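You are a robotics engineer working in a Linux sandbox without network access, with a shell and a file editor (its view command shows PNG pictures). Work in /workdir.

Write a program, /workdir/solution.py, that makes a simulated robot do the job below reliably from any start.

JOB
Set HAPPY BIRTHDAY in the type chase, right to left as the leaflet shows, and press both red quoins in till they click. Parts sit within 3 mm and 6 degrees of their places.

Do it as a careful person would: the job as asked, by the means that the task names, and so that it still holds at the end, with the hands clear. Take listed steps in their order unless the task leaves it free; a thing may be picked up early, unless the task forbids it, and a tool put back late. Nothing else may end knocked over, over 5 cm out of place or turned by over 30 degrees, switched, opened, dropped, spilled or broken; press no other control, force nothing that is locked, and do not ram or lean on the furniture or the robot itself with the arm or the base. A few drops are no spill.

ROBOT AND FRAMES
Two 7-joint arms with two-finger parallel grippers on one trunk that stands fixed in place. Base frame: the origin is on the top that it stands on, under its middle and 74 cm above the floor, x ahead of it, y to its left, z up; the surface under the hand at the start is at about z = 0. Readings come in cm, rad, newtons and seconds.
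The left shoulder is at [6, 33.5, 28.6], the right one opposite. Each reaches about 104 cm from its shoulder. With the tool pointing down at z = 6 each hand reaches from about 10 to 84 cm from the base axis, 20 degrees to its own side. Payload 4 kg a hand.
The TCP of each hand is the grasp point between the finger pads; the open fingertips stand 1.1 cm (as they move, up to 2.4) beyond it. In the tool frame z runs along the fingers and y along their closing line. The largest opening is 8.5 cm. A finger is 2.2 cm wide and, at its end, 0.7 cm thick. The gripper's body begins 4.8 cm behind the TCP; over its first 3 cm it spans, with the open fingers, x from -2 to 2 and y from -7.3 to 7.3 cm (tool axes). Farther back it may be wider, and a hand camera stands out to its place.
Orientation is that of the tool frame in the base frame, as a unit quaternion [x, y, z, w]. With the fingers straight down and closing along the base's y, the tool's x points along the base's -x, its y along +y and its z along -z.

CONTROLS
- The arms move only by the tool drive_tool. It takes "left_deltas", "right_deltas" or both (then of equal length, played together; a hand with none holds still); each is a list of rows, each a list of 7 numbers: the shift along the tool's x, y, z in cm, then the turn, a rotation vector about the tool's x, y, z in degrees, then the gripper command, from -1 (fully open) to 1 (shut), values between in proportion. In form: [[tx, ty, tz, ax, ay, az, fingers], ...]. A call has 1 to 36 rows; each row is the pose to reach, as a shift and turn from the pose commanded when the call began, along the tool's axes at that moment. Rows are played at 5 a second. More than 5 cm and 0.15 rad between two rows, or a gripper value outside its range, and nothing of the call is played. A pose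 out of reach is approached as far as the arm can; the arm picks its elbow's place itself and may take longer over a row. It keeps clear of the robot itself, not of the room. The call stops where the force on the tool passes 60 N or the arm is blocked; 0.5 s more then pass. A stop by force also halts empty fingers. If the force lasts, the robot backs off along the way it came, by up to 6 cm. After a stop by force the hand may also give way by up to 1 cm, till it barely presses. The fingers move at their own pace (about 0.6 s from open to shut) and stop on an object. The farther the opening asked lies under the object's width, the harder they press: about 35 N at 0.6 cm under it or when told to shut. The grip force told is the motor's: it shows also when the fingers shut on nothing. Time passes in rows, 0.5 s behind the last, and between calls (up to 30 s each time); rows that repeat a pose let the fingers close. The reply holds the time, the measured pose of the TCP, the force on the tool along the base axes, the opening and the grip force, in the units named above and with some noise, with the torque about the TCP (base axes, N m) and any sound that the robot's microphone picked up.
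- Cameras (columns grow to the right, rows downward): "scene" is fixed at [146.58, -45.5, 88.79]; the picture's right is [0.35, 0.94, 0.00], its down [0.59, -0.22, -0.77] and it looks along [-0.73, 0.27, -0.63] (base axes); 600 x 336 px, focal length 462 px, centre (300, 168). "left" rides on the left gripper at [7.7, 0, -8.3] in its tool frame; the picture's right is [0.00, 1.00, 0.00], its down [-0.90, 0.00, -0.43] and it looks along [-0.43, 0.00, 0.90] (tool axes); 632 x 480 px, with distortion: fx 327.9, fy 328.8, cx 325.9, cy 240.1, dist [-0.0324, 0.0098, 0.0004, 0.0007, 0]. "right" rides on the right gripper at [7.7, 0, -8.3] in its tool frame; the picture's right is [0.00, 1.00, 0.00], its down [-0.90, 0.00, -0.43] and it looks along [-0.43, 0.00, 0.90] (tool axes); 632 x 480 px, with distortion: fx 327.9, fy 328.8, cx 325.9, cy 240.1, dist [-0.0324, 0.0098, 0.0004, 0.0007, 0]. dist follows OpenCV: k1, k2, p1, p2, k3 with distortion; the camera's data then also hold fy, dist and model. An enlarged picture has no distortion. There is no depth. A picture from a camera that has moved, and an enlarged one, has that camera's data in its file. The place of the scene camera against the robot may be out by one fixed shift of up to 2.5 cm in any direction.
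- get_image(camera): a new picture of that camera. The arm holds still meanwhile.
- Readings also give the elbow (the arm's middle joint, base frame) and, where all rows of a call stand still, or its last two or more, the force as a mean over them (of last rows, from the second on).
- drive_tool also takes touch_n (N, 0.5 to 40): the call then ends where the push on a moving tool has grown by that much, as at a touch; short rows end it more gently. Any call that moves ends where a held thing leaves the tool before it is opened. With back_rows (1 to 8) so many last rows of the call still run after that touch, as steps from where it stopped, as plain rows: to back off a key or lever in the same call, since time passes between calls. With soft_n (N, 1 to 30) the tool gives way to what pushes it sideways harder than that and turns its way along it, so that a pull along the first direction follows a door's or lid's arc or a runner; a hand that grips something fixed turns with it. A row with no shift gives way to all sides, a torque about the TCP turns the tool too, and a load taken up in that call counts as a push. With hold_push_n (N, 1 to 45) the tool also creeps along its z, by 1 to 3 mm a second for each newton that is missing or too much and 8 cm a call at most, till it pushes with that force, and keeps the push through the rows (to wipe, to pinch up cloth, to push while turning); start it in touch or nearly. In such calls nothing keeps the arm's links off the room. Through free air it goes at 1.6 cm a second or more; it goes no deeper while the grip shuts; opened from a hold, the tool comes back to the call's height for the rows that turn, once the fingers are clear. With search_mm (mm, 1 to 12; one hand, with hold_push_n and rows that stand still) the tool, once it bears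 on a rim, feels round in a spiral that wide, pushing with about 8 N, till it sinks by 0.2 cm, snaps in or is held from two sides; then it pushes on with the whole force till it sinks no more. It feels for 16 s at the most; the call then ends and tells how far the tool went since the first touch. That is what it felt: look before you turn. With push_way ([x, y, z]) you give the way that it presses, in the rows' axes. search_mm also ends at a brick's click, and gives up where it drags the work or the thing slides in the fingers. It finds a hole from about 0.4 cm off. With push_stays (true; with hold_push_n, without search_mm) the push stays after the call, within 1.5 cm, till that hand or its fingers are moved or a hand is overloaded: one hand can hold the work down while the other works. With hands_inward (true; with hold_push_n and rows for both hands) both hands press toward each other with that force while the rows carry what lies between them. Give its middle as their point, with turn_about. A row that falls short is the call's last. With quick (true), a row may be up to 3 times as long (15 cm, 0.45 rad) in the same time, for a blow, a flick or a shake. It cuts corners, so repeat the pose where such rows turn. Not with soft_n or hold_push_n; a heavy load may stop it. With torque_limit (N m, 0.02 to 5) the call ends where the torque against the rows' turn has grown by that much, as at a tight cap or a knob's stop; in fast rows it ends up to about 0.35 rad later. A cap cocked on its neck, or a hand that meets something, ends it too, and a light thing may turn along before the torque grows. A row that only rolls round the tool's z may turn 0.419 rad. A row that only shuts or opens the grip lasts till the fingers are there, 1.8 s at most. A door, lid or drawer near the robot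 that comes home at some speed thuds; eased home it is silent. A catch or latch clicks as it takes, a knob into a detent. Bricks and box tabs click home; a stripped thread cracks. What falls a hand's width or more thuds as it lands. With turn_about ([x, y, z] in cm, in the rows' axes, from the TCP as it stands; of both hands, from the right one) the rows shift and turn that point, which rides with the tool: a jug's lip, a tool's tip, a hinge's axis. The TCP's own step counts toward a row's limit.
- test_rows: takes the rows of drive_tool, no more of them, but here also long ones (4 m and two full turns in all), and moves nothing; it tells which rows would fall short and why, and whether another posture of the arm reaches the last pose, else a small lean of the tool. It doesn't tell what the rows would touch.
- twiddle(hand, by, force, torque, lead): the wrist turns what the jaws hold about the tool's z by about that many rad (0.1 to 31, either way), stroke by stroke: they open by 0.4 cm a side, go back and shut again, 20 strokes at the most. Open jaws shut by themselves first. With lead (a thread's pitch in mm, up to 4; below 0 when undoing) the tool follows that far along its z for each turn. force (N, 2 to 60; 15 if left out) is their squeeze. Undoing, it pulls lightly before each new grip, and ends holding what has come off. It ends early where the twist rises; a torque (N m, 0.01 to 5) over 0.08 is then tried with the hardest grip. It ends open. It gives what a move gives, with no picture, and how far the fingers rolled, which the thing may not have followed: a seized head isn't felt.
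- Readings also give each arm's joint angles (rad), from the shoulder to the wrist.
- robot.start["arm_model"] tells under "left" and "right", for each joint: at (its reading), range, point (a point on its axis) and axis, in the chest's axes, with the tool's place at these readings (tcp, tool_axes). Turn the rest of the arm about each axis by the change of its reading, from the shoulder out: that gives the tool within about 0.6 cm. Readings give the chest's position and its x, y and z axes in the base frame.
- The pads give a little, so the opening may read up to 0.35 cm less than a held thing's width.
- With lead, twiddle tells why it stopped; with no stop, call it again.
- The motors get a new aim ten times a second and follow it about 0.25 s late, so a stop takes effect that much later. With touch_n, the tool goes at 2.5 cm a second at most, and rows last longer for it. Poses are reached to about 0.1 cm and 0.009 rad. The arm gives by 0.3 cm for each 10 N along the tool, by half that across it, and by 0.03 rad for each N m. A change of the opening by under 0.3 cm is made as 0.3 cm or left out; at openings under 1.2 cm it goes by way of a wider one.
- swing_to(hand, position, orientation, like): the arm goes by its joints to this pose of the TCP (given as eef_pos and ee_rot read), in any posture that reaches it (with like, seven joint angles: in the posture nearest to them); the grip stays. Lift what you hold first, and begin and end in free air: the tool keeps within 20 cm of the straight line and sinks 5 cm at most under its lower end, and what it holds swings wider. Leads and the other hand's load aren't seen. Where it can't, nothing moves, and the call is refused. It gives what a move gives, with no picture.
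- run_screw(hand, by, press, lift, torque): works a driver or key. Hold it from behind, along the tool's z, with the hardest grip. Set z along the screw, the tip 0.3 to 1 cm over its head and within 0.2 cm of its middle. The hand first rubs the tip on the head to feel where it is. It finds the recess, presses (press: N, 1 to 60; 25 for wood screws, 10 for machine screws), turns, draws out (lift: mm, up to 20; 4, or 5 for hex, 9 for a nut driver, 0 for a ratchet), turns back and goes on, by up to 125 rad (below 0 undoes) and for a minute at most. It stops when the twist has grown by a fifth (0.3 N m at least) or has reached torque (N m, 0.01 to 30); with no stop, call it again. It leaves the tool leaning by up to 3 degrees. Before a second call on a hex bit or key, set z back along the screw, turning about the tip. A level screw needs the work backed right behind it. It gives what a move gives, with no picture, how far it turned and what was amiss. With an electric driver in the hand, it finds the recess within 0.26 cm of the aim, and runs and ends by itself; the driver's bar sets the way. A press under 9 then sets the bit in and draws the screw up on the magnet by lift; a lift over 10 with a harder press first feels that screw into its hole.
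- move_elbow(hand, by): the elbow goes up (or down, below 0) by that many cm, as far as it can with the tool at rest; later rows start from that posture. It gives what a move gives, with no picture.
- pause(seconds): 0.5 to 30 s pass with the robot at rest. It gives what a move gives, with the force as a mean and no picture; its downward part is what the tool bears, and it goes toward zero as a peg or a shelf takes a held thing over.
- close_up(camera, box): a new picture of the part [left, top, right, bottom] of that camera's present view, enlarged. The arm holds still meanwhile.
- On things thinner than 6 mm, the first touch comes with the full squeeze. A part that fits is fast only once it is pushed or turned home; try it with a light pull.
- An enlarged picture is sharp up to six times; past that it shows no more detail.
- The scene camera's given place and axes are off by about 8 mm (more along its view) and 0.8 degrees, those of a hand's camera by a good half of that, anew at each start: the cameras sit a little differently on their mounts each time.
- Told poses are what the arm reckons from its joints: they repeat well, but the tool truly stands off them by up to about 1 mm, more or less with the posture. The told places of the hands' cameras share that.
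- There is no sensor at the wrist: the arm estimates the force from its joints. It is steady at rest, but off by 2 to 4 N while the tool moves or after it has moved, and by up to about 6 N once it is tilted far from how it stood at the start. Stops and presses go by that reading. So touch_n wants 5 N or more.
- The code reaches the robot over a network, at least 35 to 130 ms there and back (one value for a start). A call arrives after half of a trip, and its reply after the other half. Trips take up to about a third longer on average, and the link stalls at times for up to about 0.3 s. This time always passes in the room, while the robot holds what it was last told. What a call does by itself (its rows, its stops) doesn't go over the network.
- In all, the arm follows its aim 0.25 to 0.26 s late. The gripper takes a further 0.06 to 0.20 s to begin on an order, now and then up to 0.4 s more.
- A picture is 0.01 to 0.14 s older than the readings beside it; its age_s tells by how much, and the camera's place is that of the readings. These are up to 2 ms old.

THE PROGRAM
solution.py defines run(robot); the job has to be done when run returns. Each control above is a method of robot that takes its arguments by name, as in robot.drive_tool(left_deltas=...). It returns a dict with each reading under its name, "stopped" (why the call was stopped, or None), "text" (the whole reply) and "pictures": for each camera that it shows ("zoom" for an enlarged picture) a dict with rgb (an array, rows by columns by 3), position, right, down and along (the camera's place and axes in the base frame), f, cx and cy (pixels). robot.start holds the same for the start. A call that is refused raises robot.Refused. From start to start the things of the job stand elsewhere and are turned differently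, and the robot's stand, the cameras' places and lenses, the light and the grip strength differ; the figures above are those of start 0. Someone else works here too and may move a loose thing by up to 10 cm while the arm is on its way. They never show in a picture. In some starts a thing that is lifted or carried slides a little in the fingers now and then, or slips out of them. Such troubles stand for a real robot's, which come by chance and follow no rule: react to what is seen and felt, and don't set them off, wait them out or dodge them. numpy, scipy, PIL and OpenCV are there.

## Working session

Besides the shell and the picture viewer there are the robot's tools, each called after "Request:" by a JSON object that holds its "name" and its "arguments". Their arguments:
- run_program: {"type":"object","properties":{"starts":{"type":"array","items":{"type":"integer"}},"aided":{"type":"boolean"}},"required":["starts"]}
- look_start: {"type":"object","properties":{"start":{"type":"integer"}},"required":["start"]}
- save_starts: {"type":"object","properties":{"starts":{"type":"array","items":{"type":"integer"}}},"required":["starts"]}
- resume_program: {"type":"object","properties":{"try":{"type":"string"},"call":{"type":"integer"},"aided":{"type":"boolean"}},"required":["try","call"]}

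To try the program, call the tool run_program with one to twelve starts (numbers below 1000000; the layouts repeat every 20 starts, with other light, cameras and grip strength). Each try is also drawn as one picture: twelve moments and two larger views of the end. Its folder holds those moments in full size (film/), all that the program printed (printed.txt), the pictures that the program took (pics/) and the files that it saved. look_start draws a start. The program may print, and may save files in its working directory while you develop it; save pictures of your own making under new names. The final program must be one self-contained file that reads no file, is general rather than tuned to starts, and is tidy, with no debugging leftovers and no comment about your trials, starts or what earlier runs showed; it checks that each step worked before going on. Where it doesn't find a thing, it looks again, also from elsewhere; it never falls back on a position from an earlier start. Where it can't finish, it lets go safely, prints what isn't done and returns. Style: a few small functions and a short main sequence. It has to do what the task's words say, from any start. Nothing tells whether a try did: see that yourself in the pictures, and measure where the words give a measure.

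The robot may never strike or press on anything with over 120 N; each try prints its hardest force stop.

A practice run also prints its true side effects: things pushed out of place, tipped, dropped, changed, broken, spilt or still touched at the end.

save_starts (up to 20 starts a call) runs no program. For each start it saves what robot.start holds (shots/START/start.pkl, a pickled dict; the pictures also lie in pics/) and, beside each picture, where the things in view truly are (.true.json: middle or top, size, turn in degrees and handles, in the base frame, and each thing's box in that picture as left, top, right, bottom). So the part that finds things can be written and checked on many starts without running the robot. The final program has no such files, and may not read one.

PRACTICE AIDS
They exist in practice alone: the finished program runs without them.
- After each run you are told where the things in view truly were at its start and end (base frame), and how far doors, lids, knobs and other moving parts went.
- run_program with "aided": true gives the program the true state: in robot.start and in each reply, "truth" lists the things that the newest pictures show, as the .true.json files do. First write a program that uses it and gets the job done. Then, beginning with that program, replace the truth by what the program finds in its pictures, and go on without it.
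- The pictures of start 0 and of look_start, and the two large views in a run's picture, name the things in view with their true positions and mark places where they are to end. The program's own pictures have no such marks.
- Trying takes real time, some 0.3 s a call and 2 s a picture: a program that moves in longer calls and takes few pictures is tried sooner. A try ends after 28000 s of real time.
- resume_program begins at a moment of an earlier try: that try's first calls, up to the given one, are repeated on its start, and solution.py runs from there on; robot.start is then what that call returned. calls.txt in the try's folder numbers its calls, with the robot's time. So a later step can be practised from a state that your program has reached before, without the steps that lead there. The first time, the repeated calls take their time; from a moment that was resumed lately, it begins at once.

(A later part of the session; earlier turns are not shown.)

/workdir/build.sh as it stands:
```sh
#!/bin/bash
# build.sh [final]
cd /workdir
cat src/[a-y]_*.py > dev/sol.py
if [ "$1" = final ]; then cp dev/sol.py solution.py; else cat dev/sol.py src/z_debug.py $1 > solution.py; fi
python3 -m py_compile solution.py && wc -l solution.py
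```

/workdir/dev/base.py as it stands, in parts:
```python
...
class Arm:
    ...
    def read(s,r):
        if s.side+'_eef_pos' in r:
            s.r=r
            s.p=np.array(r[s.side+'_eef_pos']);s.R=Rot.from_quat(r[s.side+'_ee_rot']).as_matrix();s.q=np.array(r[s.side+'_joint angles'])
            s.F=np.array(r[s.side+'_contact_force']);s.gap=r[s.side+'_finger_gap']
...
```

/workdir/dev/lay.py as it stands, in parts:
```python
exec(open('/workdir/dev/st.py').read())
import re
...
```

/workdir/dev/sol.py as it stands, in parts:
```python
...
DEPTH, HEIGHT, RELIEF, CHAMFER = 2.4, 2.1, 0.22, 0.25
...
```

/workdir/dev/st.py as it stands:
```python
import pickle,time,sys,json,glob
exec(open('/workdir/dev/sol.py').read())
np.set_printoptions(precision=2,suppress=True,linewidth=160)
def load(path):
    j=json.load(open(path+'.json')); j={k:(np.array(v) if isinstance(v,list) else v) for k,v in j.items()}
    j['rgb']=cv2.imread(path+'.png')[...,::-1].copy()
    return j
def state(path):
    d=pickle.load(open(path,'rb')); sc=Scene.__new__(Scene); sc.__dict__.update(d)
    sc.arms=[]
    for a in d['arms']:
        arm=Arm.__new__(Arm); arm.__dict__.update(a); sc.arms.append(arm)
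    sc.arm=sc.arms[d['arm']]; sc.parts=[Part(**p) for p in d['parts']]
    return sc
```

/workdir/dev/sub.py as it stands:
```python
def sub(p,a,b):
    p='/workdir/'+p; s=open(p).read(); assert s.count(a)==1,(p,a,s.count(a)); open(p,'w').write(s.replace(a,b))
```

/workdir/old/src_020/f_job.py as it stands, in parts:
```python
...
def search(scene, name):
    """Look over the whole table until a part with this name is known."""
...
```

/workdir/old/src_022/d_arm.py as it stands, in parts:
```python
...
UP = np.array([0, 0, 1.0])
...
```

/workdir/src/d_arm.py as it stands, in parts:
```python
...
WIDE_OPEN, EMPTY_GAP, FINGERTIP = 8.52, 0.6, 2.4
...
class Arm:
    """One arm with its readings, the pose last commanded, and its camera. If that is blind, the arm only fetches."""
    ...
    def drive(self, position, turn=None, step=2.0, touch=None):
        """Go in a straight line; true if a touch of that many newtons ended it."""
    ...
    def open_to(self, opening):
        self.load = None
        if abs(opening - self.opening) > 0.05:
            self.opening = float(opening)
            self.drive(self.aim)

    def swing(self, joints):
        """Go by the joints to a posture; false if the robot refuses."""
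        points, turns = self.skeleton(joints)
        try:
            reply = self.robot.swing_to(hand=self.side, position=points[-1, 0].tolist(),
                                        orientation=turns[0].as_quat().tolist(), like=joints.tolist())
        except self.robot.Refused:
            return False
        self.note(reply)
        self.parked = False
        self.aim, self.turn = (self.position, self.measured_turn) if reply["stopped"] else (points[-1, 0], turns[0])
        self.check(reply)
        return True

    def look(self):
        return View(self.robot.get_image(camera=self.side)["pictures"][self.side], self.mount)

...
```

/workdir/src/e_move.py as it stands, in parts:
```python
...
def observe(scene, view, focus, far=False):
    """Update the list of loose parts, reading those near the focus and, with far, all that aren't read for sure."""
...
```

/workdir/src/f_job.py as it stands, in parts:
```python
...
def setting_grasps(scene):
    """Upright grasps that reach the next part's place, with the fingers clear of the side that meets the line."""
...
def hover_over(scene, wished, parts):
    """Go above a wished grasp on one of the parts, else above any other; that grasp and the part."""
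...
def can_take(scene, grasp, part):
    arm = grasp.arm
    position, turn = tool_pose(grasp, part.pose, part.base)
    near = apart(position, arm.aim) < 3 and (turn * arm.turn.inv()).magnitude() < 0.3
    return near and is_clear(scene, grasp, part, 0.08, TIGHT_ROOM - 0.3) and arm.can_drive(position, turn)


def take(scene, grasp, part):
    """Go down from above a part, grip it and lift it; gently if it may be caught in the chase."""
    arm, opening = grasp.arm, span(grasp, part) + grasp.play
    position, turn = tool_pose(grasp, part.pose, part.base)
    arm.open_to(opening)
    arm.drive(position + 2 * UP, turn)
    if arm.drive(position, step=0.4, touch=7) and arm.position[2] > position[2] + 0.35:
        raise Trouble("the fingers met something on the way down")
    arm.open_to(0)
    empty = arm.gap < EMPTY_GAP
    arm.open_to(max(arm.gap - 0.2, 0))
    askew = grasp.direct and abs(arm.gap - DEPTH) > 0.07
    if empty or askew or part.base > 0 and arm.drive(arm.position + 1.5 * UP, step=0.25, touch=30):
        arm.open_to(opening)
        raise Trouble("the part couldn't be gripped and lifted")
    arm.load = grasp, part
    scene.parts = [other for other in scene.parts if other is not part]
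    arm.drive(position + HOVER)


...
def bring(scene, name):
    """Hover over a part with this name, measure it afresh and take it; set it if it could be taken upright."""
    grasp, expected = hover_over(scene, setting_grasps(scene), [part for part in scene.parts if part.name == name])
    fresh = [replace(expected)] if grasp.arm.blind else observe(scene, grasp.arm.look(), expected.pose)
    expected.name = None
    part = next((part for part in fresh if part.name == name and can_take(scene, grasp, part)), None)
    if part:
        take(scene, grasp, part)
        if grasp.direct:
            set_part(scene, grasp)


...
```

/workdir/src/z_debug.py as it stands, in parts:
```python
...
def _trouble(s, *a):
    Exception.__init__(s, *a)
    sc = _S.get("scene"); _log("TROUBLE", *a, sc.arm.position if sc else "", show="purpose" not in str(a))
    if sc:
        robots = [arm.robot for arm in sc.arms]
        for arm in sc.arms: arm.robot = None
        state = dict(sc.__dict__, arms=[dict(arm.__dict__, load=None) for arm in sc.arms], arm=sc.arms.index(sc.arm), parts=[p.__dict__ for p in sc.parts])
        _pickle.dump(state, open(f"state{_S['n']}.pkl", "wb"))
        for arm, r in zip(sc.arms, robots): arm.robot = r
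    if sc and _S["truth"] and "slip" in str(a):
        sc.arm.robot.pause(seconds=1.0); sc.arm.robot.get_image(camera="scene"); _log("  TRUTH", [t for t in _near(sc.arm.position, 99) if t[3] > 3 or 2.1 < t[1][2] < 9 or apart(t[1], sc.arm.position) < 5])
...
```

```bash
cd /workdir && python3 - <<'E'
exec(open('dev/sub.py').read())
sub('src/f_job.py', '''    grasp, expected = hover_over(scene, setting_grasps(scene), [part for part in scene.parts if part.name == name])
    fresh = [replace(expected)] if grasp.arm.blind else observe(scene, grasp.arm.look(), expected.pose)
    expected.name = None
    part = next((part for part in fresh if part.name == name and can_take(scene, grasp, part)), None)
''', '''    grasp, part = hover_over(scene, setting_grasps(scene), [part for part in scene.parts if part.name == name])
    if not grasp.arm.blind:
        fresh = observe(scene, grasp.arm.look(), part.pose)
        part.name = None
        part = next((seen for seen in fresh if seen.name == name and can_take(scene, grasp, seen)), None)
''')
sub('src/f_job.py', '''    arm.open_to(0)
    empty = arm.gap < EMPTY_GAP
    arm.open_to(max(arm.gap - 0.2, 0))
    askew = grasp.direct and abs(arm.gap - DEPTH) > 0.07
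    if empty or askew or part.base > 0 and arm.drive(arm.position + 1.5 * UP, step=0.25, touch=30):
''', '''    arm.grip()
    amiss = abs(arm.gap - DEPTH) > 0.07 if grasp.direct else arm.gap < EMPTY_GAP
    if amiss or part.base > 0 and arm.drive(arm.position + 1.5 * UP, step=0.25, touch=30):
''')
sub('src/d_arm.py', '''    def swing(self, joints):''', '''    def grip(self):
        """Shut the fingers to square up what is between them, then ease the squeeze so that it can't spring away."""
        self.open_to(0)
        self.open_to(max(self.gap - 0.2, 0))

    def swing(self, joints):''')
sub('src/z_debug.py', "arms=[dict(arm.__dict__, load=None) for arm in sc.arms]", "seeing=[sc.arms.index(a) for a in sc.seeing], arms=[dict(arm.__dict__, load=None, first_view=None) for arm in sc.arms]")
sub('dev/st.py', "    sc.arm=sc.arms[d['arm']];", "    sc.seeing=[sc.arms[i] for i in d.get('seeing',(0,1))]\n    for a in sc.arms: a.blind=a not in sc.seeing\n    sc.arm=sc.arms[d['arm']];")
E
grep -n "drive.*gap 0\.\|drive.*gap -" runs/039_start141/log.txt | head -5; grep -B12 "couldn't be gripped" runs/039_start141/log.txt | cut -c1-170; grep -B12 "couldn't be gripped" runs/039_start159/log.txt | cut -c1-170; cat dev/lay.py
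```

```text
198:[ 164  261.0   198]     drive r [ 55.28 -29.3    3.55] at [-0.02  0.02 -0.03] F [ 1.7 -0.5 -0.6] gap 0.0  
244:[ 197  300.1   229]     drive r [50.16 -3.26  9.29] at [-0.05  0.03 -0.  ] F [ 0.5  0.9 -0.2] gap 0.0  
245:[ 198  301.1   230]     drive r [50.05 -3.31  6.3 ] at [-0.02 -0.02 -0.01] F [ 0.8  0.6 -1. ] gap 0.0  
246:[ 199  303.0   232]     drive r [50.05 -3.31  4.7 ] at [0.01 0.02 0.67] F [0.7 1.1 0.3] gap 0.0 TOUCH t6
247:[ 200  303.8   232]     drive r [50.05 -3.31  5.17] at [0.03 0.04 0.19] F [0.  0.8 3.8] gap 0.0  
[ 154  239.1   187] > bring  quoin
[ 155  250.7   192]     swing l [38. 28. 44.] err [-0.   -0.05  0.01] q [ 0.1   0.03 -0.06  1.41  0.    1.71  2.58] gap 8.52 F [ 2.1 -1.9  1.8]
[ 156  254.2   193]     swing r [ 55.07 -29.23   8.35] err [-0.01  0.   -0.05] q [ 0.08  0.69  0.01  1.66 -0.    0.8   2.33] gap 3.4 F [0.6 0.2 0.5]
[ 157  255.2   194]     drive r [ 55.07 -29.23   8.35] at [-0.06  0.    0.04] F [0.5 1.1 0.1] gap 4.52  
[ 157  255.2   194] < hover_over (G(right tw0 ln0 sh-0.25 pl1.1 direct) quoin[ 55.25 -29.4  -42.33]b0.0m0.00) 
[ 159  255.2   195] < read_block quoin[ 55.46 -29.47 -42.13]b0.0m0.00 
[ 160  255.2   195] > take  G(right tw0 ln0 sh-0.25 pl1.1 direct) quoin[ 55.46 -29.47 -42.13]b0.0m0.00
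[ 161  256.9   196]     drive r [ 55.07 -29.23   8.35] at [-0.07  0.01  0.03] F [0.5 1.1 0.2] gap 3.4  
[ 162  257.9   196]     drive r [ 55.28 -29.3    5.55] at [-0.04  0.    0.  ] F [ 0.4 -0.3  0.5] gap 3.4  
[ 163  259.8   197]     drive r [ 55.28 -29.3    3.55] at [-0.01  0.02 -0.04] F [ 1.6 -0.5 -0.5] gap 3.4  t7
[ 164  261.0   198]     drive r [ 55.28 -29.3    3.55] at [-0.02  0.02 -0.03] F [ 1.7 -0.5 -0.6] gap 0.0  
[ 165  262.3   199]     drive r [ 55.28 -29.3    3.55] at [-0.02  0.02 -0.04] F [ 1.7 -0.5 -0.5] gap 3.49  
[ 165  262.3   199] TROUBLE the part couldn't be gripped and lifted [ 55.26 -29.28   3.51]
[  39   62.6    52] > bring  H
[  40   68.9    53]     swing l [56.   -3.36  8.35] err [-0.07  0.07 -0.  ] q [0.63 0.93 0.   1.11 0.   1.1  2.09] gap 8.53 F [ 0.  -0.3  0.6]
[  41   70.1    54]     drive l [56.   -3.36  8.35] at [ 0.02  0.02 -0.03] F [1.7 0.  0.4] gap 4.64  
[  41   70.1    54] < hover_over (G(left tw0 ln0 sh-0.33 pl1.1 direct) H[56.3  -3.22 24.48]b0.0m0.03) 
[  43   70.1    55] < read_block H[56.35 -3.22 24.39]b0.0m0.04 
[  43   70.1    55] < read_block I[  61.51   -3.63 -170.2 ]b0.0m0.22 
[  44   70.1    56] > take  G(left tw0 ln0 sh-0.33 pl1.1 direct) H[56.35 -3.22 24.39]b0.0m0.04
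[  45   71.9    56]     drive l [56.   -3.36  8.35] at [ 0.02  0.02 -0.03] F [ 1.6 -0.1  0.4] gap 3.51  
[  46   72.9    57]     drive l [56.05 -3.35  5.55] at [-0.03 -0.05  0.03] F [ 0.2 -0.3  0.1] gap 3.51  
[  47   74.6    58]     drive l [56.05 -3.35  3.55] at [-0.05 -0.05 -0.01] F [ 1.6 -0.7  0.9] gap 3.51  t7
[  48   75.6    58]     drive l [56.05 -3.35  3.55] at [ 0.02  0.   -0.03] F [ 0.6 -0.9  0.3] gap 0.0  
[  49   76.7    59]     drive l [56.05 -3.35  3.55] at [ 0.02 -0.01 -0.03] F [ 0.6 -1.1  0.4] gap 3.48  
[  49   76.7    59] TROUBLE the part couldn't be gripped and lifted [56.07 -3.36  3.52]
exec(open('/workdir/dev/st.py').read())
import re
def things(n):
    T=[]
    for f in glob.glob(f'/workdir/shots/{n}/pics/*.true.json'):
        j=json.load(open(f)); j=j['things'] if isinstance(j,dict) else j
        for t in j:
            c=t.get('centre',t.get('middle'))
            if not any(apart(c,u[1])<.3 for u in T): T.append((t['name'],np.array(c),np.radians(t['yaw'])))
    return T
def survey_of(n):
    f=[f for f in glob.glob('/workdir/runs/02[56]_start*/log.txt') if int(re.search(r'start(\d+)',f).group(1))%20==n][0]
    l=[l for l in open(f) if '< survey' in l][0]
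    return [np.array(x.split(),float) for x in re.findall(r'\[([^\]]*)\]',l)[1:5]]
class Fake:
    def __init__(s,n): s.start=pickle.load(open(f'/workdir/shots/{n}/start.pkl','rb'))
def scene_of(n):
    sc=Scene(Fake(n)); ch,lf,lo,hi=survey_of(n); sc.chase,sc.leaflet=ch,lf
    sc.table=((MAP>=lo)&(MAP<=hi)).all(-1)&(outside(to_local(lf,MAP),LEAFLET_HALF)>0)&(outside(to_local(ch,MAP),CHASE_HALF)>0)
    for a in sc.arms: sc.table&=apart(MAP,a.shoulder)>8
    sc.table&=apart(MAP,[0,0])>9
    return sc
if __name__=='__main__' and sys.argv[0].endswith('lay.py'):
    ims=[np.full((700,800,3),255,np.uint8) for _ in range(2)]
    P=lambda p:(int(400-p[1]*6),int(640-p[0]*6))
    stats=[]
    for n in range(20):
        ch,lf,lo,hi=survey_of(n); im=ims[int(abs(np.sin(ch[2]))>.5)]; m=np.array([1,-1 if n==19 else 1])
        for pose,half,col in ((ch,CHASE_HALF,(90,90,90)),(lf,LEAFLET_HALF,(200,150,0))):
            cv2.polylines(im,[np.array([P(to_world(pose,half*s)*m) for s in ([1,1],[1,-1],[-1,-1],[-1,1])])],True,col)
        T=[t for t in things(n) if 'leaf' not in t[0]]
        for name,c,yaw in T: cv2.circle(im,P(c[:2]*m),4,(0,0,255) if 'quoin' in name else (0,130,0),-1)
        C=np.array([t[1][:2] for t in T]); D=apart(C[:,None],C[None])+99*np.eye(len(C))
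        print(n,len(T),'pair',D.min().round(1),'chase',outside(to_local(ch,C),CHASE_HALF).min().round(1),'leaf',outside(to_local(lf,C),LEAFLET_HALF).min().round(1),'base',min(apart(C,s).min() for s in ([6,33],[6,-33])).round(1), 'mid',apart(C,[0,0]).min().round(1),'far',np.minimum(apart(C,[6,33]),apart(C,[6,-33])).max().round(1))
    for im in ims:
        for s in ([6,33],[6,-33],[0,0]): cv2.circle(im,P(s),40,(0,0,0))
    cv2.imwrite('/workdir/view/a.png',np.hstack(ims))
```

```bash
cd /workdir && ./build.sh && python3 dev/lint.py
```

```text
1436 solution.py
long survey 25
```

Request:
{"name": "run_program", "arguments": {"starts": [202,14,1072,8,4,5,11,13,16,19], "aided": true}}

```text
start 202: the program ran to its end; ended at 1012 s after 636 calls; force stops 0; side effects: none; picture: runs/041_start202/film.png
truly, at the start (base frame, cm): wooden letter h block middle [58.9, 6.0, 1.2], turned 38.0 degrees; wooden letter a block middle [63.6, 6.5, 1.2], turned -143.0 degrees; wooden letter p block middle [16.6, -13.5, 1.2], turned -157.0 degrees; wooden letter p block middle [63.8, -14.0, 1.2], turned -152.0 degrees; wooden letter y block middle [87.9, 4.0, 1.2], turned 8.0 degrees; wooden letter b block middle [94.2, 1.0, 1.2], turned 67.0 degrees; wooden letter i block middle [48.3, 1.2, 1.2], turned 85.0 degrees; wooden letter r block middle [57.6, -26.4, 1.2], turned 46.0 degrees; wooden letter t block middle [45.6, -19.3, 1.2], turned 44.0 degrees; wooden letter h block middle [40.8, -7.9, 1.2], turned 177.0 degrees; wooden letter d block middle [31.9, -10.9, 1.2], turned -106.0 degrees; wooden letter a block middle [45.9, -24.3, 1.2], turned 155.0 degrees; wooden letter y block middle [25.1, 0.0, 1.2], turned 147.0 degrees; red quoin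 middle [80.7, -4.7, 1.0], turned -165.0 degrees; red quoin middle [77.1, -14.4, 1.0], turned 148.0 degrees; type leaflet middle [62.2, 23.8, 13.3], turned -13.0 degrees
truly, at the end (base frame, cm): wooden letter h block middle [55.9, -8.8, 2.0], turned 0.0 degrees; wooden letter a block middle [52.1, -8.8, 2.0], turned 0.0 degrees; wooden letter p block middle [55.9, -3.2, 2.0], turned 0.0 degrees; wooden letter p block middle [54.3, -3.2, 2.0], turned 0.0 degrees; wooden letter y block middle [50.0, -8.8, 2.0], turned 0.0 degrees; wooden letter b block middle [62.2, -8.8, 2.0], turned 0.0 degrees; wooden letter i block middle [60.8, -8.8, 2.0], turned 0.0 degrees; wooden letter r block middle [59.4, -8.8, 2.0], turned 0.0 degrees; wooden letter t block middle [57.7, -8.8, 2.0], turned 0.0 degrees; wooden letter h block middle [59.7, -3.2, 2.0], turned 0.0 degrees; wooden letter d block middle [54.0, -8.8, 2.0], turned 0.0 degrees; wooden letter a block middle [57.8, -3.2, 2.0], turned 0.0 degrees; wooden letter y block middle [52.5, -3.2, 2.0], turned 0.0 degrees; red quoin middle [47.9, -8.8, 1.8], turned 0.0 degrees; red quoin middle [50.4, -3.2, 1.8], turned 0.0 degrees; type leaflet middle [62.2, 23.8, 13.3], turned -13.0 degrees
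[ 138  255.4   171] TROUBLE the part slipped out of the fingers [55.59 -6.2   8.94]
[ 636 1011.9   734] END [6, 9]

start 14: the program ran to its end; ended at 629 s after 427 calls; force stops 0; side effects: none; picture: runs/041_start14/film.png
truly, at the start (base frame, cm): wooden letter h block middle [42.3, 3.2, 1.2], turned 56.0 degrees; wooden letter a block middle [71.8, -19.2, 1.2], turned 34.0 degrees; wooden letter p block middle [66.1, 7.1, 1.2], turned -109.0 degrees; wooden letter p block middle [54.4, 7.5, 1.2], turned -119.0 degrees; wooden letter y block middle [38.0, -14.4, 1.2], turned 139.0 degrees; wooden letter b block middle [78.1, -11.9, 1.2], turned 129.0 degrees; wooden letter r block middle [86.2, -8.1, 1.2], turned -37.0 degrees; wooden letter t block middle [50.4, -24.5, 1.2], turned 133.0 degrees; wooden letter h block middle [62.4, -17.3, 1.2], turned 7.0 degrees; wooden letter d block middle [69.8, -0.2, 1.2], turned -10.0 degrees; wooden letter a block middle [37.5, -3.7, 1.2], turned 38.0 degrees; wooden letter y block middle [30.9, 5.0, 1.2], turned 125.0 degrees; red quoin middle [60.6, 6.6, 1.0], turned -53.0 degrees; red quoin middle [61.6, -22.1, 1.0], turned -77.0 degrees; type leaflet middle [60.4, 22.3, 13.3], turned 0.0 degrees; wooden letter e block middle [72.3, -11.9, 1.2], turned 2.0 degrees
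truly, at the end (base frame, cm): wooden letter h block middle [59.7, -3.2, 2.0], turned 0.0 degrees; wooden letter a block middle [52.1, -8.8, 2.0], turned 0.0 degrees; wooden letter p block middle [54.3, -3.2, 2.0], turned 0.0 degrees; wooden letter p block middle [55.9, -3.2, 2.0], turned 0.0 degrees; wooden letter y block middle [50.0, -8.8, 2.0], turned 1.0 degrees; wooden letter b block middle [62.2, -8.8, 2.0], turned 0.0 degrees; wooden letter i block middle [60.8, -8.8, 2.0], turned -180.0 degrees; wooden letter r block middle [59.4, -8.8, 2.0], turned 0.0 degrees; wooden letter t block middle [57.7, -8.8, 2.0], turned 0.0 degrees; wooden letter h block middle [55.9, -8.8, 2.0], turned 0.0 degrees; wooden letter d block middle [54.0, -8.8, 2.0], turned 0.0 degrees; wooden letter a block middle [57.8, -3.2, 2.0], turned 0.0 degrees; wooden letter y block middle [52.5, -3.2, 2.0], turned 0.0 degrees; red quoin middle [50.4, -3.2, 1.8], turned 0.0 degrees; red quoin middle [47.9, -8.8, 1.8], turned 180.0 degrees; type leaflet middle [60.4, 22.3, 13.3], turned 0.0 degrees
[ 427  628.5   501] END [6, 9]

start 1072: the program ran to its end; ended at 800 s after 553 calls; force stops 0; side effects: none; picture: runs/041_start1072/film.png
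truly, at the start (base frame, cm): wooden letter h block middle [54.7, 4.3, 1.2], turned 23.0 degrees; wooden letter a block middle [47.0, 1.6, 1.2], turned -6.0 degrees; wooden letter p block middle [22.6, -4.6, 1.2], turned 14.0 degrees; wooden letter p block middle [24.2, 6.5, 1.2], turned 3.0 degrees; wooden letter y block middle [77.6, 4.0, 1.2], turned -121.0 degrees; wooden letter b block middle [62.7, -30.2, 1.2], turned 67.0 degrees; wooden letter i block middle [39.3, -3.3, 1.2], turned -7.0 degrees; wooden letter r block middle [87.0, 11.2, 1.2], turned -139.0 degrees; wooden letter t block middle [33.9, -20.4, 1.2], turned -35.0 degrees; wooden letter h block middle [41.8, -12.3, 1.2], turned -147.0 degrees; wooden letter d block middle [44.6, -25.6, 1.2], turned 21.0 degrees; wooden letter a block middle [35.5, -10.1, 1.2], turned 58.0 degrees; wooden letter y block middle [30.7, -5.9, 1.2], turned 124.0 degrees; red quoin middle [59.2, -15.0, 1.0], turned 40.0 degrees; red quoin middle [83.8, -13.2, 1.0], turned 123.0 degrees; type leaflet middle [58.9, 21.9, 13.3], turned -3.0 degrees
truly, at the end (base frame, cm): wooden letter h block middle [59.7, -3.2, 2.0], turned 0.0 degrees; wooden letter a block middle [52.1, -8.8, 2.0], turned 0.0 degrees; wooden letter p block middle [54.3, -3.2, 2.0], turned 0.0 degrees; wooden letter p block middle [55.9, -3.2, 2.0], turned 0.0 degrees; wooden letter y block middle [50.1, -8.8, 2.0], turned 0.0 degrees; wooden letter b block middle [62.2, -8.8, 2.0], turned 0.0 degrees; wooden letter i block middle [60.8, -8.8, 2.0], turned 0.0 degrees; wooden letter r block middle [59.4, -8.8, 2.0], turned 0.0 degrees; wooden letter t block middle [57.7, -8.8, 2.0], turned 0.0 degrees; wooden letter h block middle [55.9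, -8.8, 2.0], turned 0.0 degrees; wooden letter d block middle [54.0, -8.8, 2.0], turned 0.0 degrees; wooden letter a block middle [57.8, -3.2, 2.0], turned 0.0 degrees; wooden letter y block middle [52.5, -3.2, 2.0], turned 0.0 degrees; red quoin middle [50.4, -3.2, 1.8], turned 180.0 degrees; red quoin middle [47.9, -8.8, 1.8], turned 180.0 degrees; type leaflet middle [58.9, 21.9, 13.3], turned -3.0 degrees
[  51   79.2    61] TROUBLE the part slipped out of the fingers [48.44 -8.61  8.63]
[ 553  800.4   653] END [6, 9]

start 8: the program ran to its end; ended at 719 s after 478 calls; force stops 0; side effects: none; picture: runs/041_start8/film.png
truly, at the start (base frame, cm): wooden letter h block middle [30.8, -1.9, 1.2], turned 137.0 degrees; wooden letter a block middle [73.4, 0.4, 1.2], turned -116.0 degrees; wooden letter p block middle [35.3, -11.6, 1.2], turned -86.0 degrees; wooden letter p block middle [45.1, 7.2, 1.2], turned 65.0 degrees; wooden letter y block middle [69.4, 6.3, 1.2], turned 179.0 degrees; wooden letter b block middle [78.2, -13.4, 1.2], turned 58.0 degrees; wooden letter i block middle [47.0, -19.7, 1.2], turned -23.0 degrees; wooden letter r block middle [90.4, -5.0, 1.2], turned 173.0 degrees; wooden letter t block middle [29.1, 2.7, 1.2], turned 70.0 degrees; wooden letter h block middle [59.6, 4.6, 1.2], turned 92.0 degrees; wooden letter d block middle [55.2, 8.4, 1.2], turned 96.0 degrees; wooden letter a block middle [20.3, 1.3, 1.2], turned -74.0 degrees; wooden letter y block middle [31.8, 16.8, 1.2], turned -105.0 degrees; red quoin middle [55.5, -15.7, 1.0], turned 89.0 degrees; red quoin middle [77.9, -5.8, 1.0], turned -80.0 degrees; type leaflet middle [58.7, 23.0, 13.3], turned -3.0 degrees
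truly, at the end (base frame, cm): wooden letter h block middle [55.9, -8.8, 2.0], turned 0.0 degrees; wooden letter a block middle [57.8, -3.2, 2.0], turned 0.0 degrees; wooden letter p block middle [55.9, -3.2, 2.0], turned 0.0 degrees; wooden letter p block middle [54.2, -3.2, 2.0], turned 1.0 degrees; wooden letter y block middle [52.4, -3.2, 2.0], turned 1.0 degrees; wooden letter b block middle [62.2, -8.8, 2.0], turned 0.0 degrees; wooden letter i block middle [60.8, -8.8, 2.0], turned 0.0 degrees; wooden letter r block middle [59.4, -8.8, 2.0], turned 0.0 degrees; wooden letter t block middle [57.7, -8.8, 2.0], turned 0.0 degrees; wooden letter h block middle [59.7, -3.2, 2.0], turned 0.0 degrees; wooden letter d block middle [54.0, -8.8, 2.0], turned 0.0 degrees; wooden letter a block middle [52.1, -8.8, 2.0], turned 0.0 degrees; wooden letter y block middle [50.0, -8.8, 2.0], turned 0.0 degrees; red quoin middle [50.4, -3.2, 1.8], turned 0.0 degrees; red quoin middle [47.9, -8.8, 1.8], turned 180.0 degrees; type leaflet middle [58.7, 23.0, 13.3], turned -3.0 degrees
[ 364  562.1   431] TROUBLE the part slipped out of the fingers [39.21 -1.08  8.79]
[ 478  719.4   555] END [6, 9]

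start 4: the program ran to its end; ended at 791 s after 501 calls; force stops 0; side effects: none; picture: runs/041_start4/film.png
truly, at the start (base frame, cm): wooden letter h block middle [43.9, -16.0, 1.2], turned 46.0 degrees; wooden letter a block middle [39.7, -28.2, 1.2], turned 144.0 degrees; wooden letter p block middle [18.7, -14.4, 1.2], turned -128.0 degrees; wooden letter p block middle [34.1, 28.5, 1.2], turned -134.0 degrees; wooden letter y block middle [17.5, -9.7, 1.2], turned -136.0 degrees; wooden letter b block middle [34.7, -29.3, 1.2], turned 78.0 degrees; wooden letter i block middle [16.1, 27.3, 1.2], turned 161.0 degrees; wooden letter r block middle [8.6, -11.5, 1.2], turned -4.0 degrees; wooden letter t block middle [34.7, 11.3, 1.2], turned -41.0 degrees; wooden letter h block middle [20.7, -36.7, 1.2], turned -129.0 degrees; wooden letter d block middle [16.1, 16.3, 1.2], turned 143.0 degrees; wooden letter a block middle [11.0, 5.3, 1.2], turned -7.0 degrees; wooden letter y block middle [22.6, 12.2, 1.2], turned 27.0 degrees; red quoin middle [14.0, -16.2, 1.0], turned -109.0 degrees; red quoin middle [14.3, -28.9, 1.0], turned -109.0 degrees; type leaflet middle [59.7, -4.0, 13.3], turned -91.0 degrees
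truly, at the end (base frame, cm): wooden letter h block middle [31.8, -14.7, 2.0], turned -90.0 degrees; wooden letter a block middle [26.2, -7.0, 2.0], turned -90.0 degrees; wooden letter p block middle [31.8, -10.9, 2.0], turned -90.0 degrees; wooden letter p block middle [31.8, -9.3, 2.0], turned -90.0 degrees; wooden letter y block middle [31.8, -7.5, 2.0], turned -90.0 degrees; wooden letter b block middle [26.2, -17.2, 2.0], turned -90.0 degrees; wooden letter i block middle [26.2, -15.8, 2.0], turned -90.0 degrees; wooden letter r block middle [26.2, -14.4, 2.0], turned -90.0 degrees; wooden letter t block middle [26.2, -12.7, 2.0], turned -90.0 degrees; wooden letter h block middle [26.2, -10.9, 2.0], turned -90.0 degrees; wooden letter d block middle [26.2, -9.0, 2.0], turned -90.0 degrees; wooden letter a block middle [31.8, -12.8, 2.0], turned -90.0 degrees; wooden letter y block middle [26.2, -5.0, 2.0], turned -90.0 degrees; red quoin middle [31.8, -5.4, 1.8], turned -90.0 degrees; red quoin middle [26.2, -2.9, 1.8], turned 90.0 degrees
[ 501  791.1   595] END [6, 9]

start 5: the program ran to its end; ended at 930 s after 568 calls; force stops 0; side effects: none; picture: runs/041_start5/film.png
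truly, at the start (base frame, cm): wooden letter h block middle [22.9, 19.4, 1.2], turned -144.0 degrees; wooden letter a block middle [41.6, -3.8, 1.2], turned 11.0 degrees; wooden letter p block middle [34.4, 13.5, 1.2], turned 10.0 degrees; wooden letter p block middle [38.4, 27.8, 1.2], turned -164.0 degrees; wooden letter y block middle [15.7, -7.5, 1.2], turned -60.0 degrees; wooden letter b block middle [42.2, -19.0, 1.2], turned 128.0 degrees; wooden letter i block middle [33.8, 35.7, 1.2], turned 55.0 degrees; wooden letter r block middle [11.9, -18.4, 1.2], turned 12.0 degrees; wooden letter t block middle [28.4, 32.3, 1.2], turned 168.0 degrees; wooden letter h block middle [34.6, -21.8, 1.2], turned 126.0 degrees; wooden letter d block middle [25.6, 11.8, 1.2], turned 153.0 degrees; wooden letter a block middle [29.7, 25.2, 1.2], turned -110.0 degrees; wooden letter y block middle [36.1, 8.6, 1.2], turned -50.0 degrees; red quoin middle [27.8, -28.6, 1.0], turned 178.0 degrees; red quoin middle [23.3, -37.0, 1.0], turned -105.0 degrees; type leaflet middle [58.6, -6.1, 13.3], turned -86.0 degrees
truly, at the end (base frame, cm): wooden letter h block middle [31.8, -9.7, 2.0], turned -90.0 degrees; wooden letter a block middle [26.2, -2.1, 2.0], turned -90.0 degrees; wooden letter p block middle [31.8, -5.9, 2.0], turned -90.0 degrees; wooden letter p block middle [31.8, -4.3, 2.0], turned -90.0 degrees; wooden letter y block middle [26.2, 0.0, 2.0], turned -90.0 degrees; wooden letter b block middle [26.2, -12.2, 2.0], turned -90.0 degrees; wooden letter i block middle [26.2, -10.9, 2.0], turned -90.0 degrees; wooden letter r block middle [26.2, -9.5, 2.0], turned -90.0 degrees; wooden letter t block middle [26.2, -7.7, 2.0], turned -90.0 degrees; wooden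 letter h block middle [26.2, -5.9, 2.0], turned -90.0 degrees; wooden letter d block middle [26.2, -4.1, 2.0], turned -90.0 degrees; wooden letter a block middle [31.8, -7.8, 2.0], turned -90.0 degrees; wooden letter y block middle [31.8, -2.5, 2.0], turned -90.0 degrees; red quoin middle [31.8, -0.4, 1.8], turned 90.0 degrees; red quoin middle [26.2, 2.1, 1.8], turned 90.0 degrees
[ 568  930.1   680] END [6, 9]

start 11: the program ran to its end; ended at 878 s after 529 calls; force stops 0; side effects: none; picture: runs/041_start11/film.png
truly, at the start (base frame, cm): wooden letter h block middle [20.9, -11.5, 1.2], turned 158.0 degrees; wooden letter a block middle [42.2, -29.6, 1.2], turned -171.0 degrees; wooden letter p block middle [22.0, 12.9, 1.2], turned -76.0 degrees; wooden letter p block middle [39.2, 21.8, 1.2], turned -158.0 degrees; wooden letter y block middle [15.8, -24.0, 1.2], turned -87.0 degrees; wooden letter b block middle [31.1, -42.8, 1.2], turned 153.0 degrees; wooden letter i block middle [35.6, 29.0, 1.2], turned -104.0 degrees; wooden letter r block middle [32.0, -21.1, 1.2], turned 74.0 degrees; wooden letter t block middle [28.2, 13.7, 1.2], turned 19.0 degrees; wooden letter h block middle [13.9, -5.2, 1.2], turned 133.0 degrees; wooden letter d block middle [18.9, -1.4, 1.2], turned 130.0 degrees; wooden letter a block middle [12.0, 5.4, 1.2], turned -141.0 degrees; wooden letter y block middle [25.3, 34.6, 1.2], turned 91.0 degrees; red quoin middle [36.5, -24.1, 1.0], turned 128.0 degrees; red quoin middle [17.5, -30.3, 1.0], turned 9.0 degrees; type leaflet middle [56.7, 0.9, 13.3], turned -78.0 degrees
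truly, at the end (base frame, cm): wooden letter h block middle [26.2, -5.9, 2.0], turned -90.0 degrees; wooden letter a block middle [26.2, -2.1, 2.0], turned -90.0 degrees; wooden letter p block middle [31.8, -5.9, 2.0], turned -90.0 degrees; wooden letter p block middle [31.8, -4.3, 2.0], turned -90.0 degrees; wooden letter y block middle [31.8, -2.4, 2.0], turned -90.0 degrees; wooden letter b block middle [26.2, -12.2, 2.0], turned -90.0 degrees; wooden letter i block middle [26.2, -10.9, 2.0], turned 90.0 degrees; wooden letter r block middle [26.2, -9.5, 2.0], turned -90.0 degrees; wooden letter t block middle [26.2, -7.7, 2.0], turned -90.0 degrees; wooden letter h block middle [31.8, -9.7, 2.0], turned -90.0 degrees; wooden letter d block middle [26.2, -4.0, 2.0], turned -90.0 degrees; wooden letter a block middle [31.8, -7.8, 2.0], turned -90.0 degrees; wooden letter y block middle [26.2, 0.0, 2.0], turned -90.0 degrees; red quoin middle [26.2, 2.1, 1.8], turned -90.0 degrees; red quoin middle [31.8, -0.4, 1.8], turned -90.0 degrees
[ 529  877.8   633] END [6, 9]

start 13: the program ran to its end; ended at 856 s after 538 calls; force stops 0; side effects: none; picture: runs/041_start13/film.png
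truly, at the start (base frame, cm): wooden letter h block middle [33.1, 24.2, 1.2], turned 83.0 degrees; wooden letter a block middle [28.4, -22.5, 1.2], turned -18.0 degrees; wooden letter p block middle [8.9, 14.9, 1.2], turned -78.0 degrees; wooden letter p block middle [12.9, -4.7, 1.2], turned -34.0 degrees; wooden letter y block middle [44.2, -4.8, 1.2], turned 95.0 degrees; wooden letter b block middle [30.4, -36.0, 1.2], turned 174.0 degrees; wooden letter i block middle [39.2, 17.5, 1.2], turned 137.0 degrees; wooden letter r block middle [39.9, -25.0, 1.2], turned -11.0 degrees; wooden letter t block middle [27.2, 34.0, 1.2], turned 30.0 degrees; wooden letter h block middle [29.3, 9.9, 1.2], turned 100.0 degrees; wooden letter d block middle [18.2, -17.2, 1.2], turned -41.0 degrees; wooden letter a block middle [10.7, 2.7, 1.2], turned -168.0 degrees; wooden letter y block middle [36.7, 7.2, 1.2], turned -53.0 degrees; red quoin middle [40.3, -19.1, 1.0], turned -169.0 degrees; red quoin middle [18.8, -23.6, 1.0], turned -80.0 degrees; type leaflet middle [60.6, -1.5, 13.3], turned -98.0 degrees
truly, at the end (base frame, cm): wooden letter h block middle [26.2, -5.9, 2.0], turned -90.0 degrees; wooden letter a block middle [26.2, -2.0, 2.0], turned -90.0 degrees; wooden letter p block middle [31.8, -4.3, 2.0], turned -90.0 degrees; wooden letter p block middle [31.8, -5.9, 2.0], turned -90.0 degrees; wooden letter y block middle [31.8, -2.5, 2.0], turned -90.0 degrees; wooden letter b block middle [26.2, -12.2, 2.0], turned -90.0 degrees; wooden letter i block middle [26.2, -10.9, 2.0], turned -90.0 degrees; wooden letter r block middle [26.2, -9.5, 2.0], turned -90.0 degrees; wooden letter t block middle [26.2, -7.7, 2.0], turned -90.0 degrees; wooden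 letter h block middle [31.8, -9.7, 2.0], turned -90.0 degrees; wooden letter d block middle [26.2, -4.0, 2.0], turned -90.0 degrees; wooden letter a block middle [31.8, -7.8, 2.0], turned -90.0 degrees; wooden letter y block middle [26.2, 0.0, 2.0], turned -89.0 degrees; red quoin middle [31.8, -0.4, 1.8], turned 90.0 degrees; red quoin middle [26.2, 2.1, 1.8], turned 90.0 degrees
[ 538  855.9   651] END [6, 9]

start 16: the program ran to its end; ended at 921 s after 603 calls; force stops 0; side effects: none; picture: runs/041_start16/film.png
truly, at the start (base frame, cm): wooden letter h block middle [39.5, -11.7, 1.2], turned 173.0 degrees; wooden letter a block middle [28.5, -21.2, 1.2], turned 36.0 degrees; wooden letter p block middle [12.0, 24.6, 1.2], turned 119.0 degrees; wooden letter p block middle [17.5, -7.7, 1.2], turned -42.0 degrees; wooden letter y block middle [49.3, -23.5, 1.2], turned -175.0 degrees; wooden letter i block middle [28.3, 31.5, 1.2], turned 117.0 degrees; wooden letter r block middle [27.5, -31.7, 1.2], turned -56.0 degrees; wooden letter t block middle [29.6, 25.1, 1.2], turned -168.0 degrees; wooden letter h block middle [14.6, -31.2, 1.2], turned -57.0 degrees; wooden letter d block middle [19.2, 13.2, 1.2], turned -16.0 degrees; wooden letter a block middle [20.6, 20.1, 1.2], turned -116.0 degrees; wooden letter y block middle [32.5, 13.8, 1.2], turned 142.0 degrees; red quoin middle [27.7, -13.3, 1.0], turned 61.0 degrees; red quoin middle [9.5, -22.1, 1.0], turned 57.0 degrees; type leaflet middle [57.4, 4.1, 13.3], turned -83.0 degrees; wooden letter e block middle [23.1, -17.3, 1.2], turned -88.0 degrees
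truly, at the end (base frame, cm): wooden letter h block middle [31.8, -4.7, 2.0], turned -90.0 degrees; wooden letter a block middle [26.2, 2.9, 2.0], turned -90.0 degrees; wooden letter p block middle [31.8, 0.8, 2.0], turned -90.0 degrees; wooden letter p block middle [31.8, -0.9, 2.0], turned -90.0 degrees; wooden letter y block middle [26.2, 4.9, 2.0], turned -90.0 degrees; wooden letter b block middle [26.2, -7.2, 2.0], turned -90.0 degrees; wooden letter i block middle [26.2, -5.9, 2.0], turned -90.0 degrees; wooden letter r block middle [26.2, -4.5, 2.0], turned -90.0 degrees; wooden letter t block middle [26.2, -2.7, 2.0], turned -90.0 degrees; wooden letter h block middle [26.2, -0.9, 2.0], turned -90.0 degrees; wooden letter d block middle [26.2, 0.9, 2.0], turned -90.0 degrees; wooden letter a block middle [31.8, -2.8, 2.0], turned -90.0 degrees; wooden letter y block middle [31.8, 2.6, 2.0], turned -90.0 degrees; red quoin middle [31.8, 4.6, 1.8], turned 90.0 degrees; red quoin middle [26.2, 7.1, 1.8], turned -90.0 degrees
[ 603  920.9   679] END [6, 9]

start 19: the program ran to its end; ended at 684 s after 450 calls; force stops 0; side effects: none; picture: runs/041_start19/film.png
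truly, at the start (base frame, cm): wooden letter h block middle [56.3, -3.1, 1.2], turned 24.0 degrees; wooden letter a block middle [43.2, -3.2, 1.2], turned 160.0 degrees; wooden letter p block middle [79.4, 4.2, 1.2], turned -88.0 degrees; wooden letter p block middle [66.6, -10.3, 1.2], turned -57.0 degrees; wooden letter y block middle [49.6, 21.5, 1.2], turned 97.0 degrees; wooden letter b block middle [40.3, 7.2, 1.2], turned 64.0 degrees; wooden letter i block middle [61.5, -3.6, 1.2], turned -169.0 degrees; wooden letter r block middle [33.0, -6.5, 1.2], turned -125.0 degrees; wooden letter t block middle [73.5, 4.4, 1.2], turned 52.0 degrees; wooden letter h block middle [27.7, -2.4, 1.2], turned 135.0 degrees; wooden letter d block middle [73.5, 18.0, 1.2], turned -69.0 degrees; wooden letter a block middle [66.0, 26.4, 1.2], turned 39.0 degrees; wooden letter y block middle [78.3, -7.7, 1.2], turned 88.0 degrees; red quoin middle [38.9, 1.9, 1.0], turned -154.0 degrees; red quoin middle [42.0, 15.9, 1.0], turned 34.0 degrees; wooden letter e block middle [37.7, 11.9, 1.2], turned -178.0 degrees
truly, at the end (base frame, cm): wooden letter h block middle [50.3, 3.2, 2.0], turned 180.0 degrees; wooden letter a block middle [52.2, 3.2, 2.0], turned 180.0 degrees; wooden letter p block middle [55.7, 3.2, 2.0], turned 180.0 degrees; wooden letter p block middle [54.1, 3.2, 2.0], turned 180.0 degrees; wooden letter y block middle [57.6, 3.2, 2.0], turned -180.0 degrees; wooden letter b block middle [47.8, 8.8, 2.0], turned -180.0 degrees; wooden letter i block middle [49.2, 8.8, 2.0], turned 0.0 degrees; wooden letter r block middle [50.6, 8.8, 2.0], turned 180.0 degrees; wooden letter t block middle [52.3, 8.8, 2.0], turned -180.0 degrees; wooden letter h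 block middle [54.1, 8.8, 2.0], turned -180.0 degrees; wooden letter d block middle [56.0, 8.8, 2.0], turned -180.0 degrees; wooden letter a block middle [57.9, 8.8, 2.0], turned -180.0 degrees; wooden letter y block middle [60.0, 8.8, 2.0], turned -180.0 degrees; red quoin middle [62.1, 8.8, 1.8], turned 0.0 degrees; red quoin middle [59.6, 3.2, 1.8], turned -180.0 degrees; type leaflet middle [58.8, -24.8, 13.3], turned 180.0 degrees
[ 450  684.2   544] END [6, 9]
```

```bash
cd /workdir && cp -r src old/src_041 && python3 - <<'E'
import glob,re,numpy as np
for run in ('039','041'):
    Q=[]
    for f in glob.glob(f'runs/{run}_*/log.txt'):
        for l in open(f):
            if ' swing ' in l and ' q [' in l:
                q=np.array(re.search(r' q \[([^\]]*)\]',l).group(1).split(),float); e=np.array(re.search(r' err \[([^\]]*)\]',l).group(1).split(),float)
                Q.append(np.r_[q,np.linalg.norm(e)])
    Q=np.array(Q); print(run,len(Q),'q3 pct',np.percentile(np.abs(Q[:,2]),[50,90,99,100]),'q6 min',Q[:,5].min(),'q5',np.percentile(np.abs(Q[:,4]),[50,90,99,100]),'err',np.percentile(Q[:,7],[50,99,100]))
    print(Q[np.argsort(-np.abs(Q[:,2]))[:6]].round(2))
E
cat > dev/blind.py <<'E'

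_BLIND = "right"
_run2 = run
def run(robot):
    pic = robot.start["pictures"][_BLIND]
    pic["rgb"] = np.clip(pic["rgb"] * 2.2, 0, 255).astype(np.uint8)
    look = Arm.look
    def no(s):
        assert s.side != _BLIND
        return look(s)
    Arm.look = no
    _run2(robot)
E
./build.sh dev/blind.py; dev/lg 041_start202 | grep "survey\|calibrate\|G(left" | head
```

```text
039 582 q3 pct [0.02 0.05 0.08 0.78] q6 min -0.65 q5 [0.02   0.399  1.0619 1.12  ] err [0.05147586 0.12328828 0.17204651]
[[-0.24  0.46 -0.78  1.49  0.25  1.74  2.58  0.05]
 [ 0.63  0.89  0.35  1.47 -0.77  0.14  0.26  0.  ]
 [ 0.22  0.89 -0.1   1.41 -0.39  0.33 -1.4   0.05]
 [ 0.24  0.03  0.1   1.41 -0.01  1.71  2.6   0.06]
 [ 1.11  0.04 -0.1   2.39  0.4   0.67 -1.52  0.06]
 [ 1.26  0.02 -0.08  2.41  0.18  0.47 -0.45  0.03]]
041 775 q3 pct [0.02   0.05   0.0926 0.78  ] q6 min 0.34 q5 [0.02   0.33   1.1956 1.93  ] err [0.0509902  0.11127173 0.12961481]
[[-0.24  0.41 -0.78  1.49  0.25  1.8   2.58  0.05]
 [-0.21  0.43 -0.71  1.48  0.21  1.72  2.61  0.05]
 [ 0.34  0.02  0.19  1.41 -0.    1.71  2.6   0.06]
 [ 0.31  0.02  0.17  1.41 -0.    1.71  2.6   0.07]
 [ 0.27  0.02  0.13  1.41 -0.    1.71  2.6   0.05]
 [ 0.72  0.09 -0.13  2.33  0.23  0.93 -2.58  0.03]]
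1448 solution.py
[   0    0.0     0] > survey 
[  11   58.0    26] < survey None chase [55. -6.  0.] leaflet [62.   24.   -0.21] table [-10. -42.] [118.   42.5] [ 32.73 -10.72] [41.23 -7.72] [ 45.98 -18.72] [ 46.23 -23.72] [48.73  2.03] [ 57.73 -25.97] [58.98  6.28] 
[  11   58.0    26] > calibrate  right
[  20   88.1    41] < calibrate None [55.04 -5.92 -0.  ] [-0.11  0.33 -0.57] [ 0.18 -0.13  0.14]
[ 184  322.8   223] > take_stray  None[ 54.51 -18.01  53.13]b0.0m1.00 (G(right tw90 ln60 sh0.71 pl1.2 fetch) G(right tw270 ln-30 sh-0.71 pl1.2 fetch) G(left tw90 ln60 sh0.71 pl1.2 fetch) G(left tw270 ln-30 sh-0.71 pl1.2 
```

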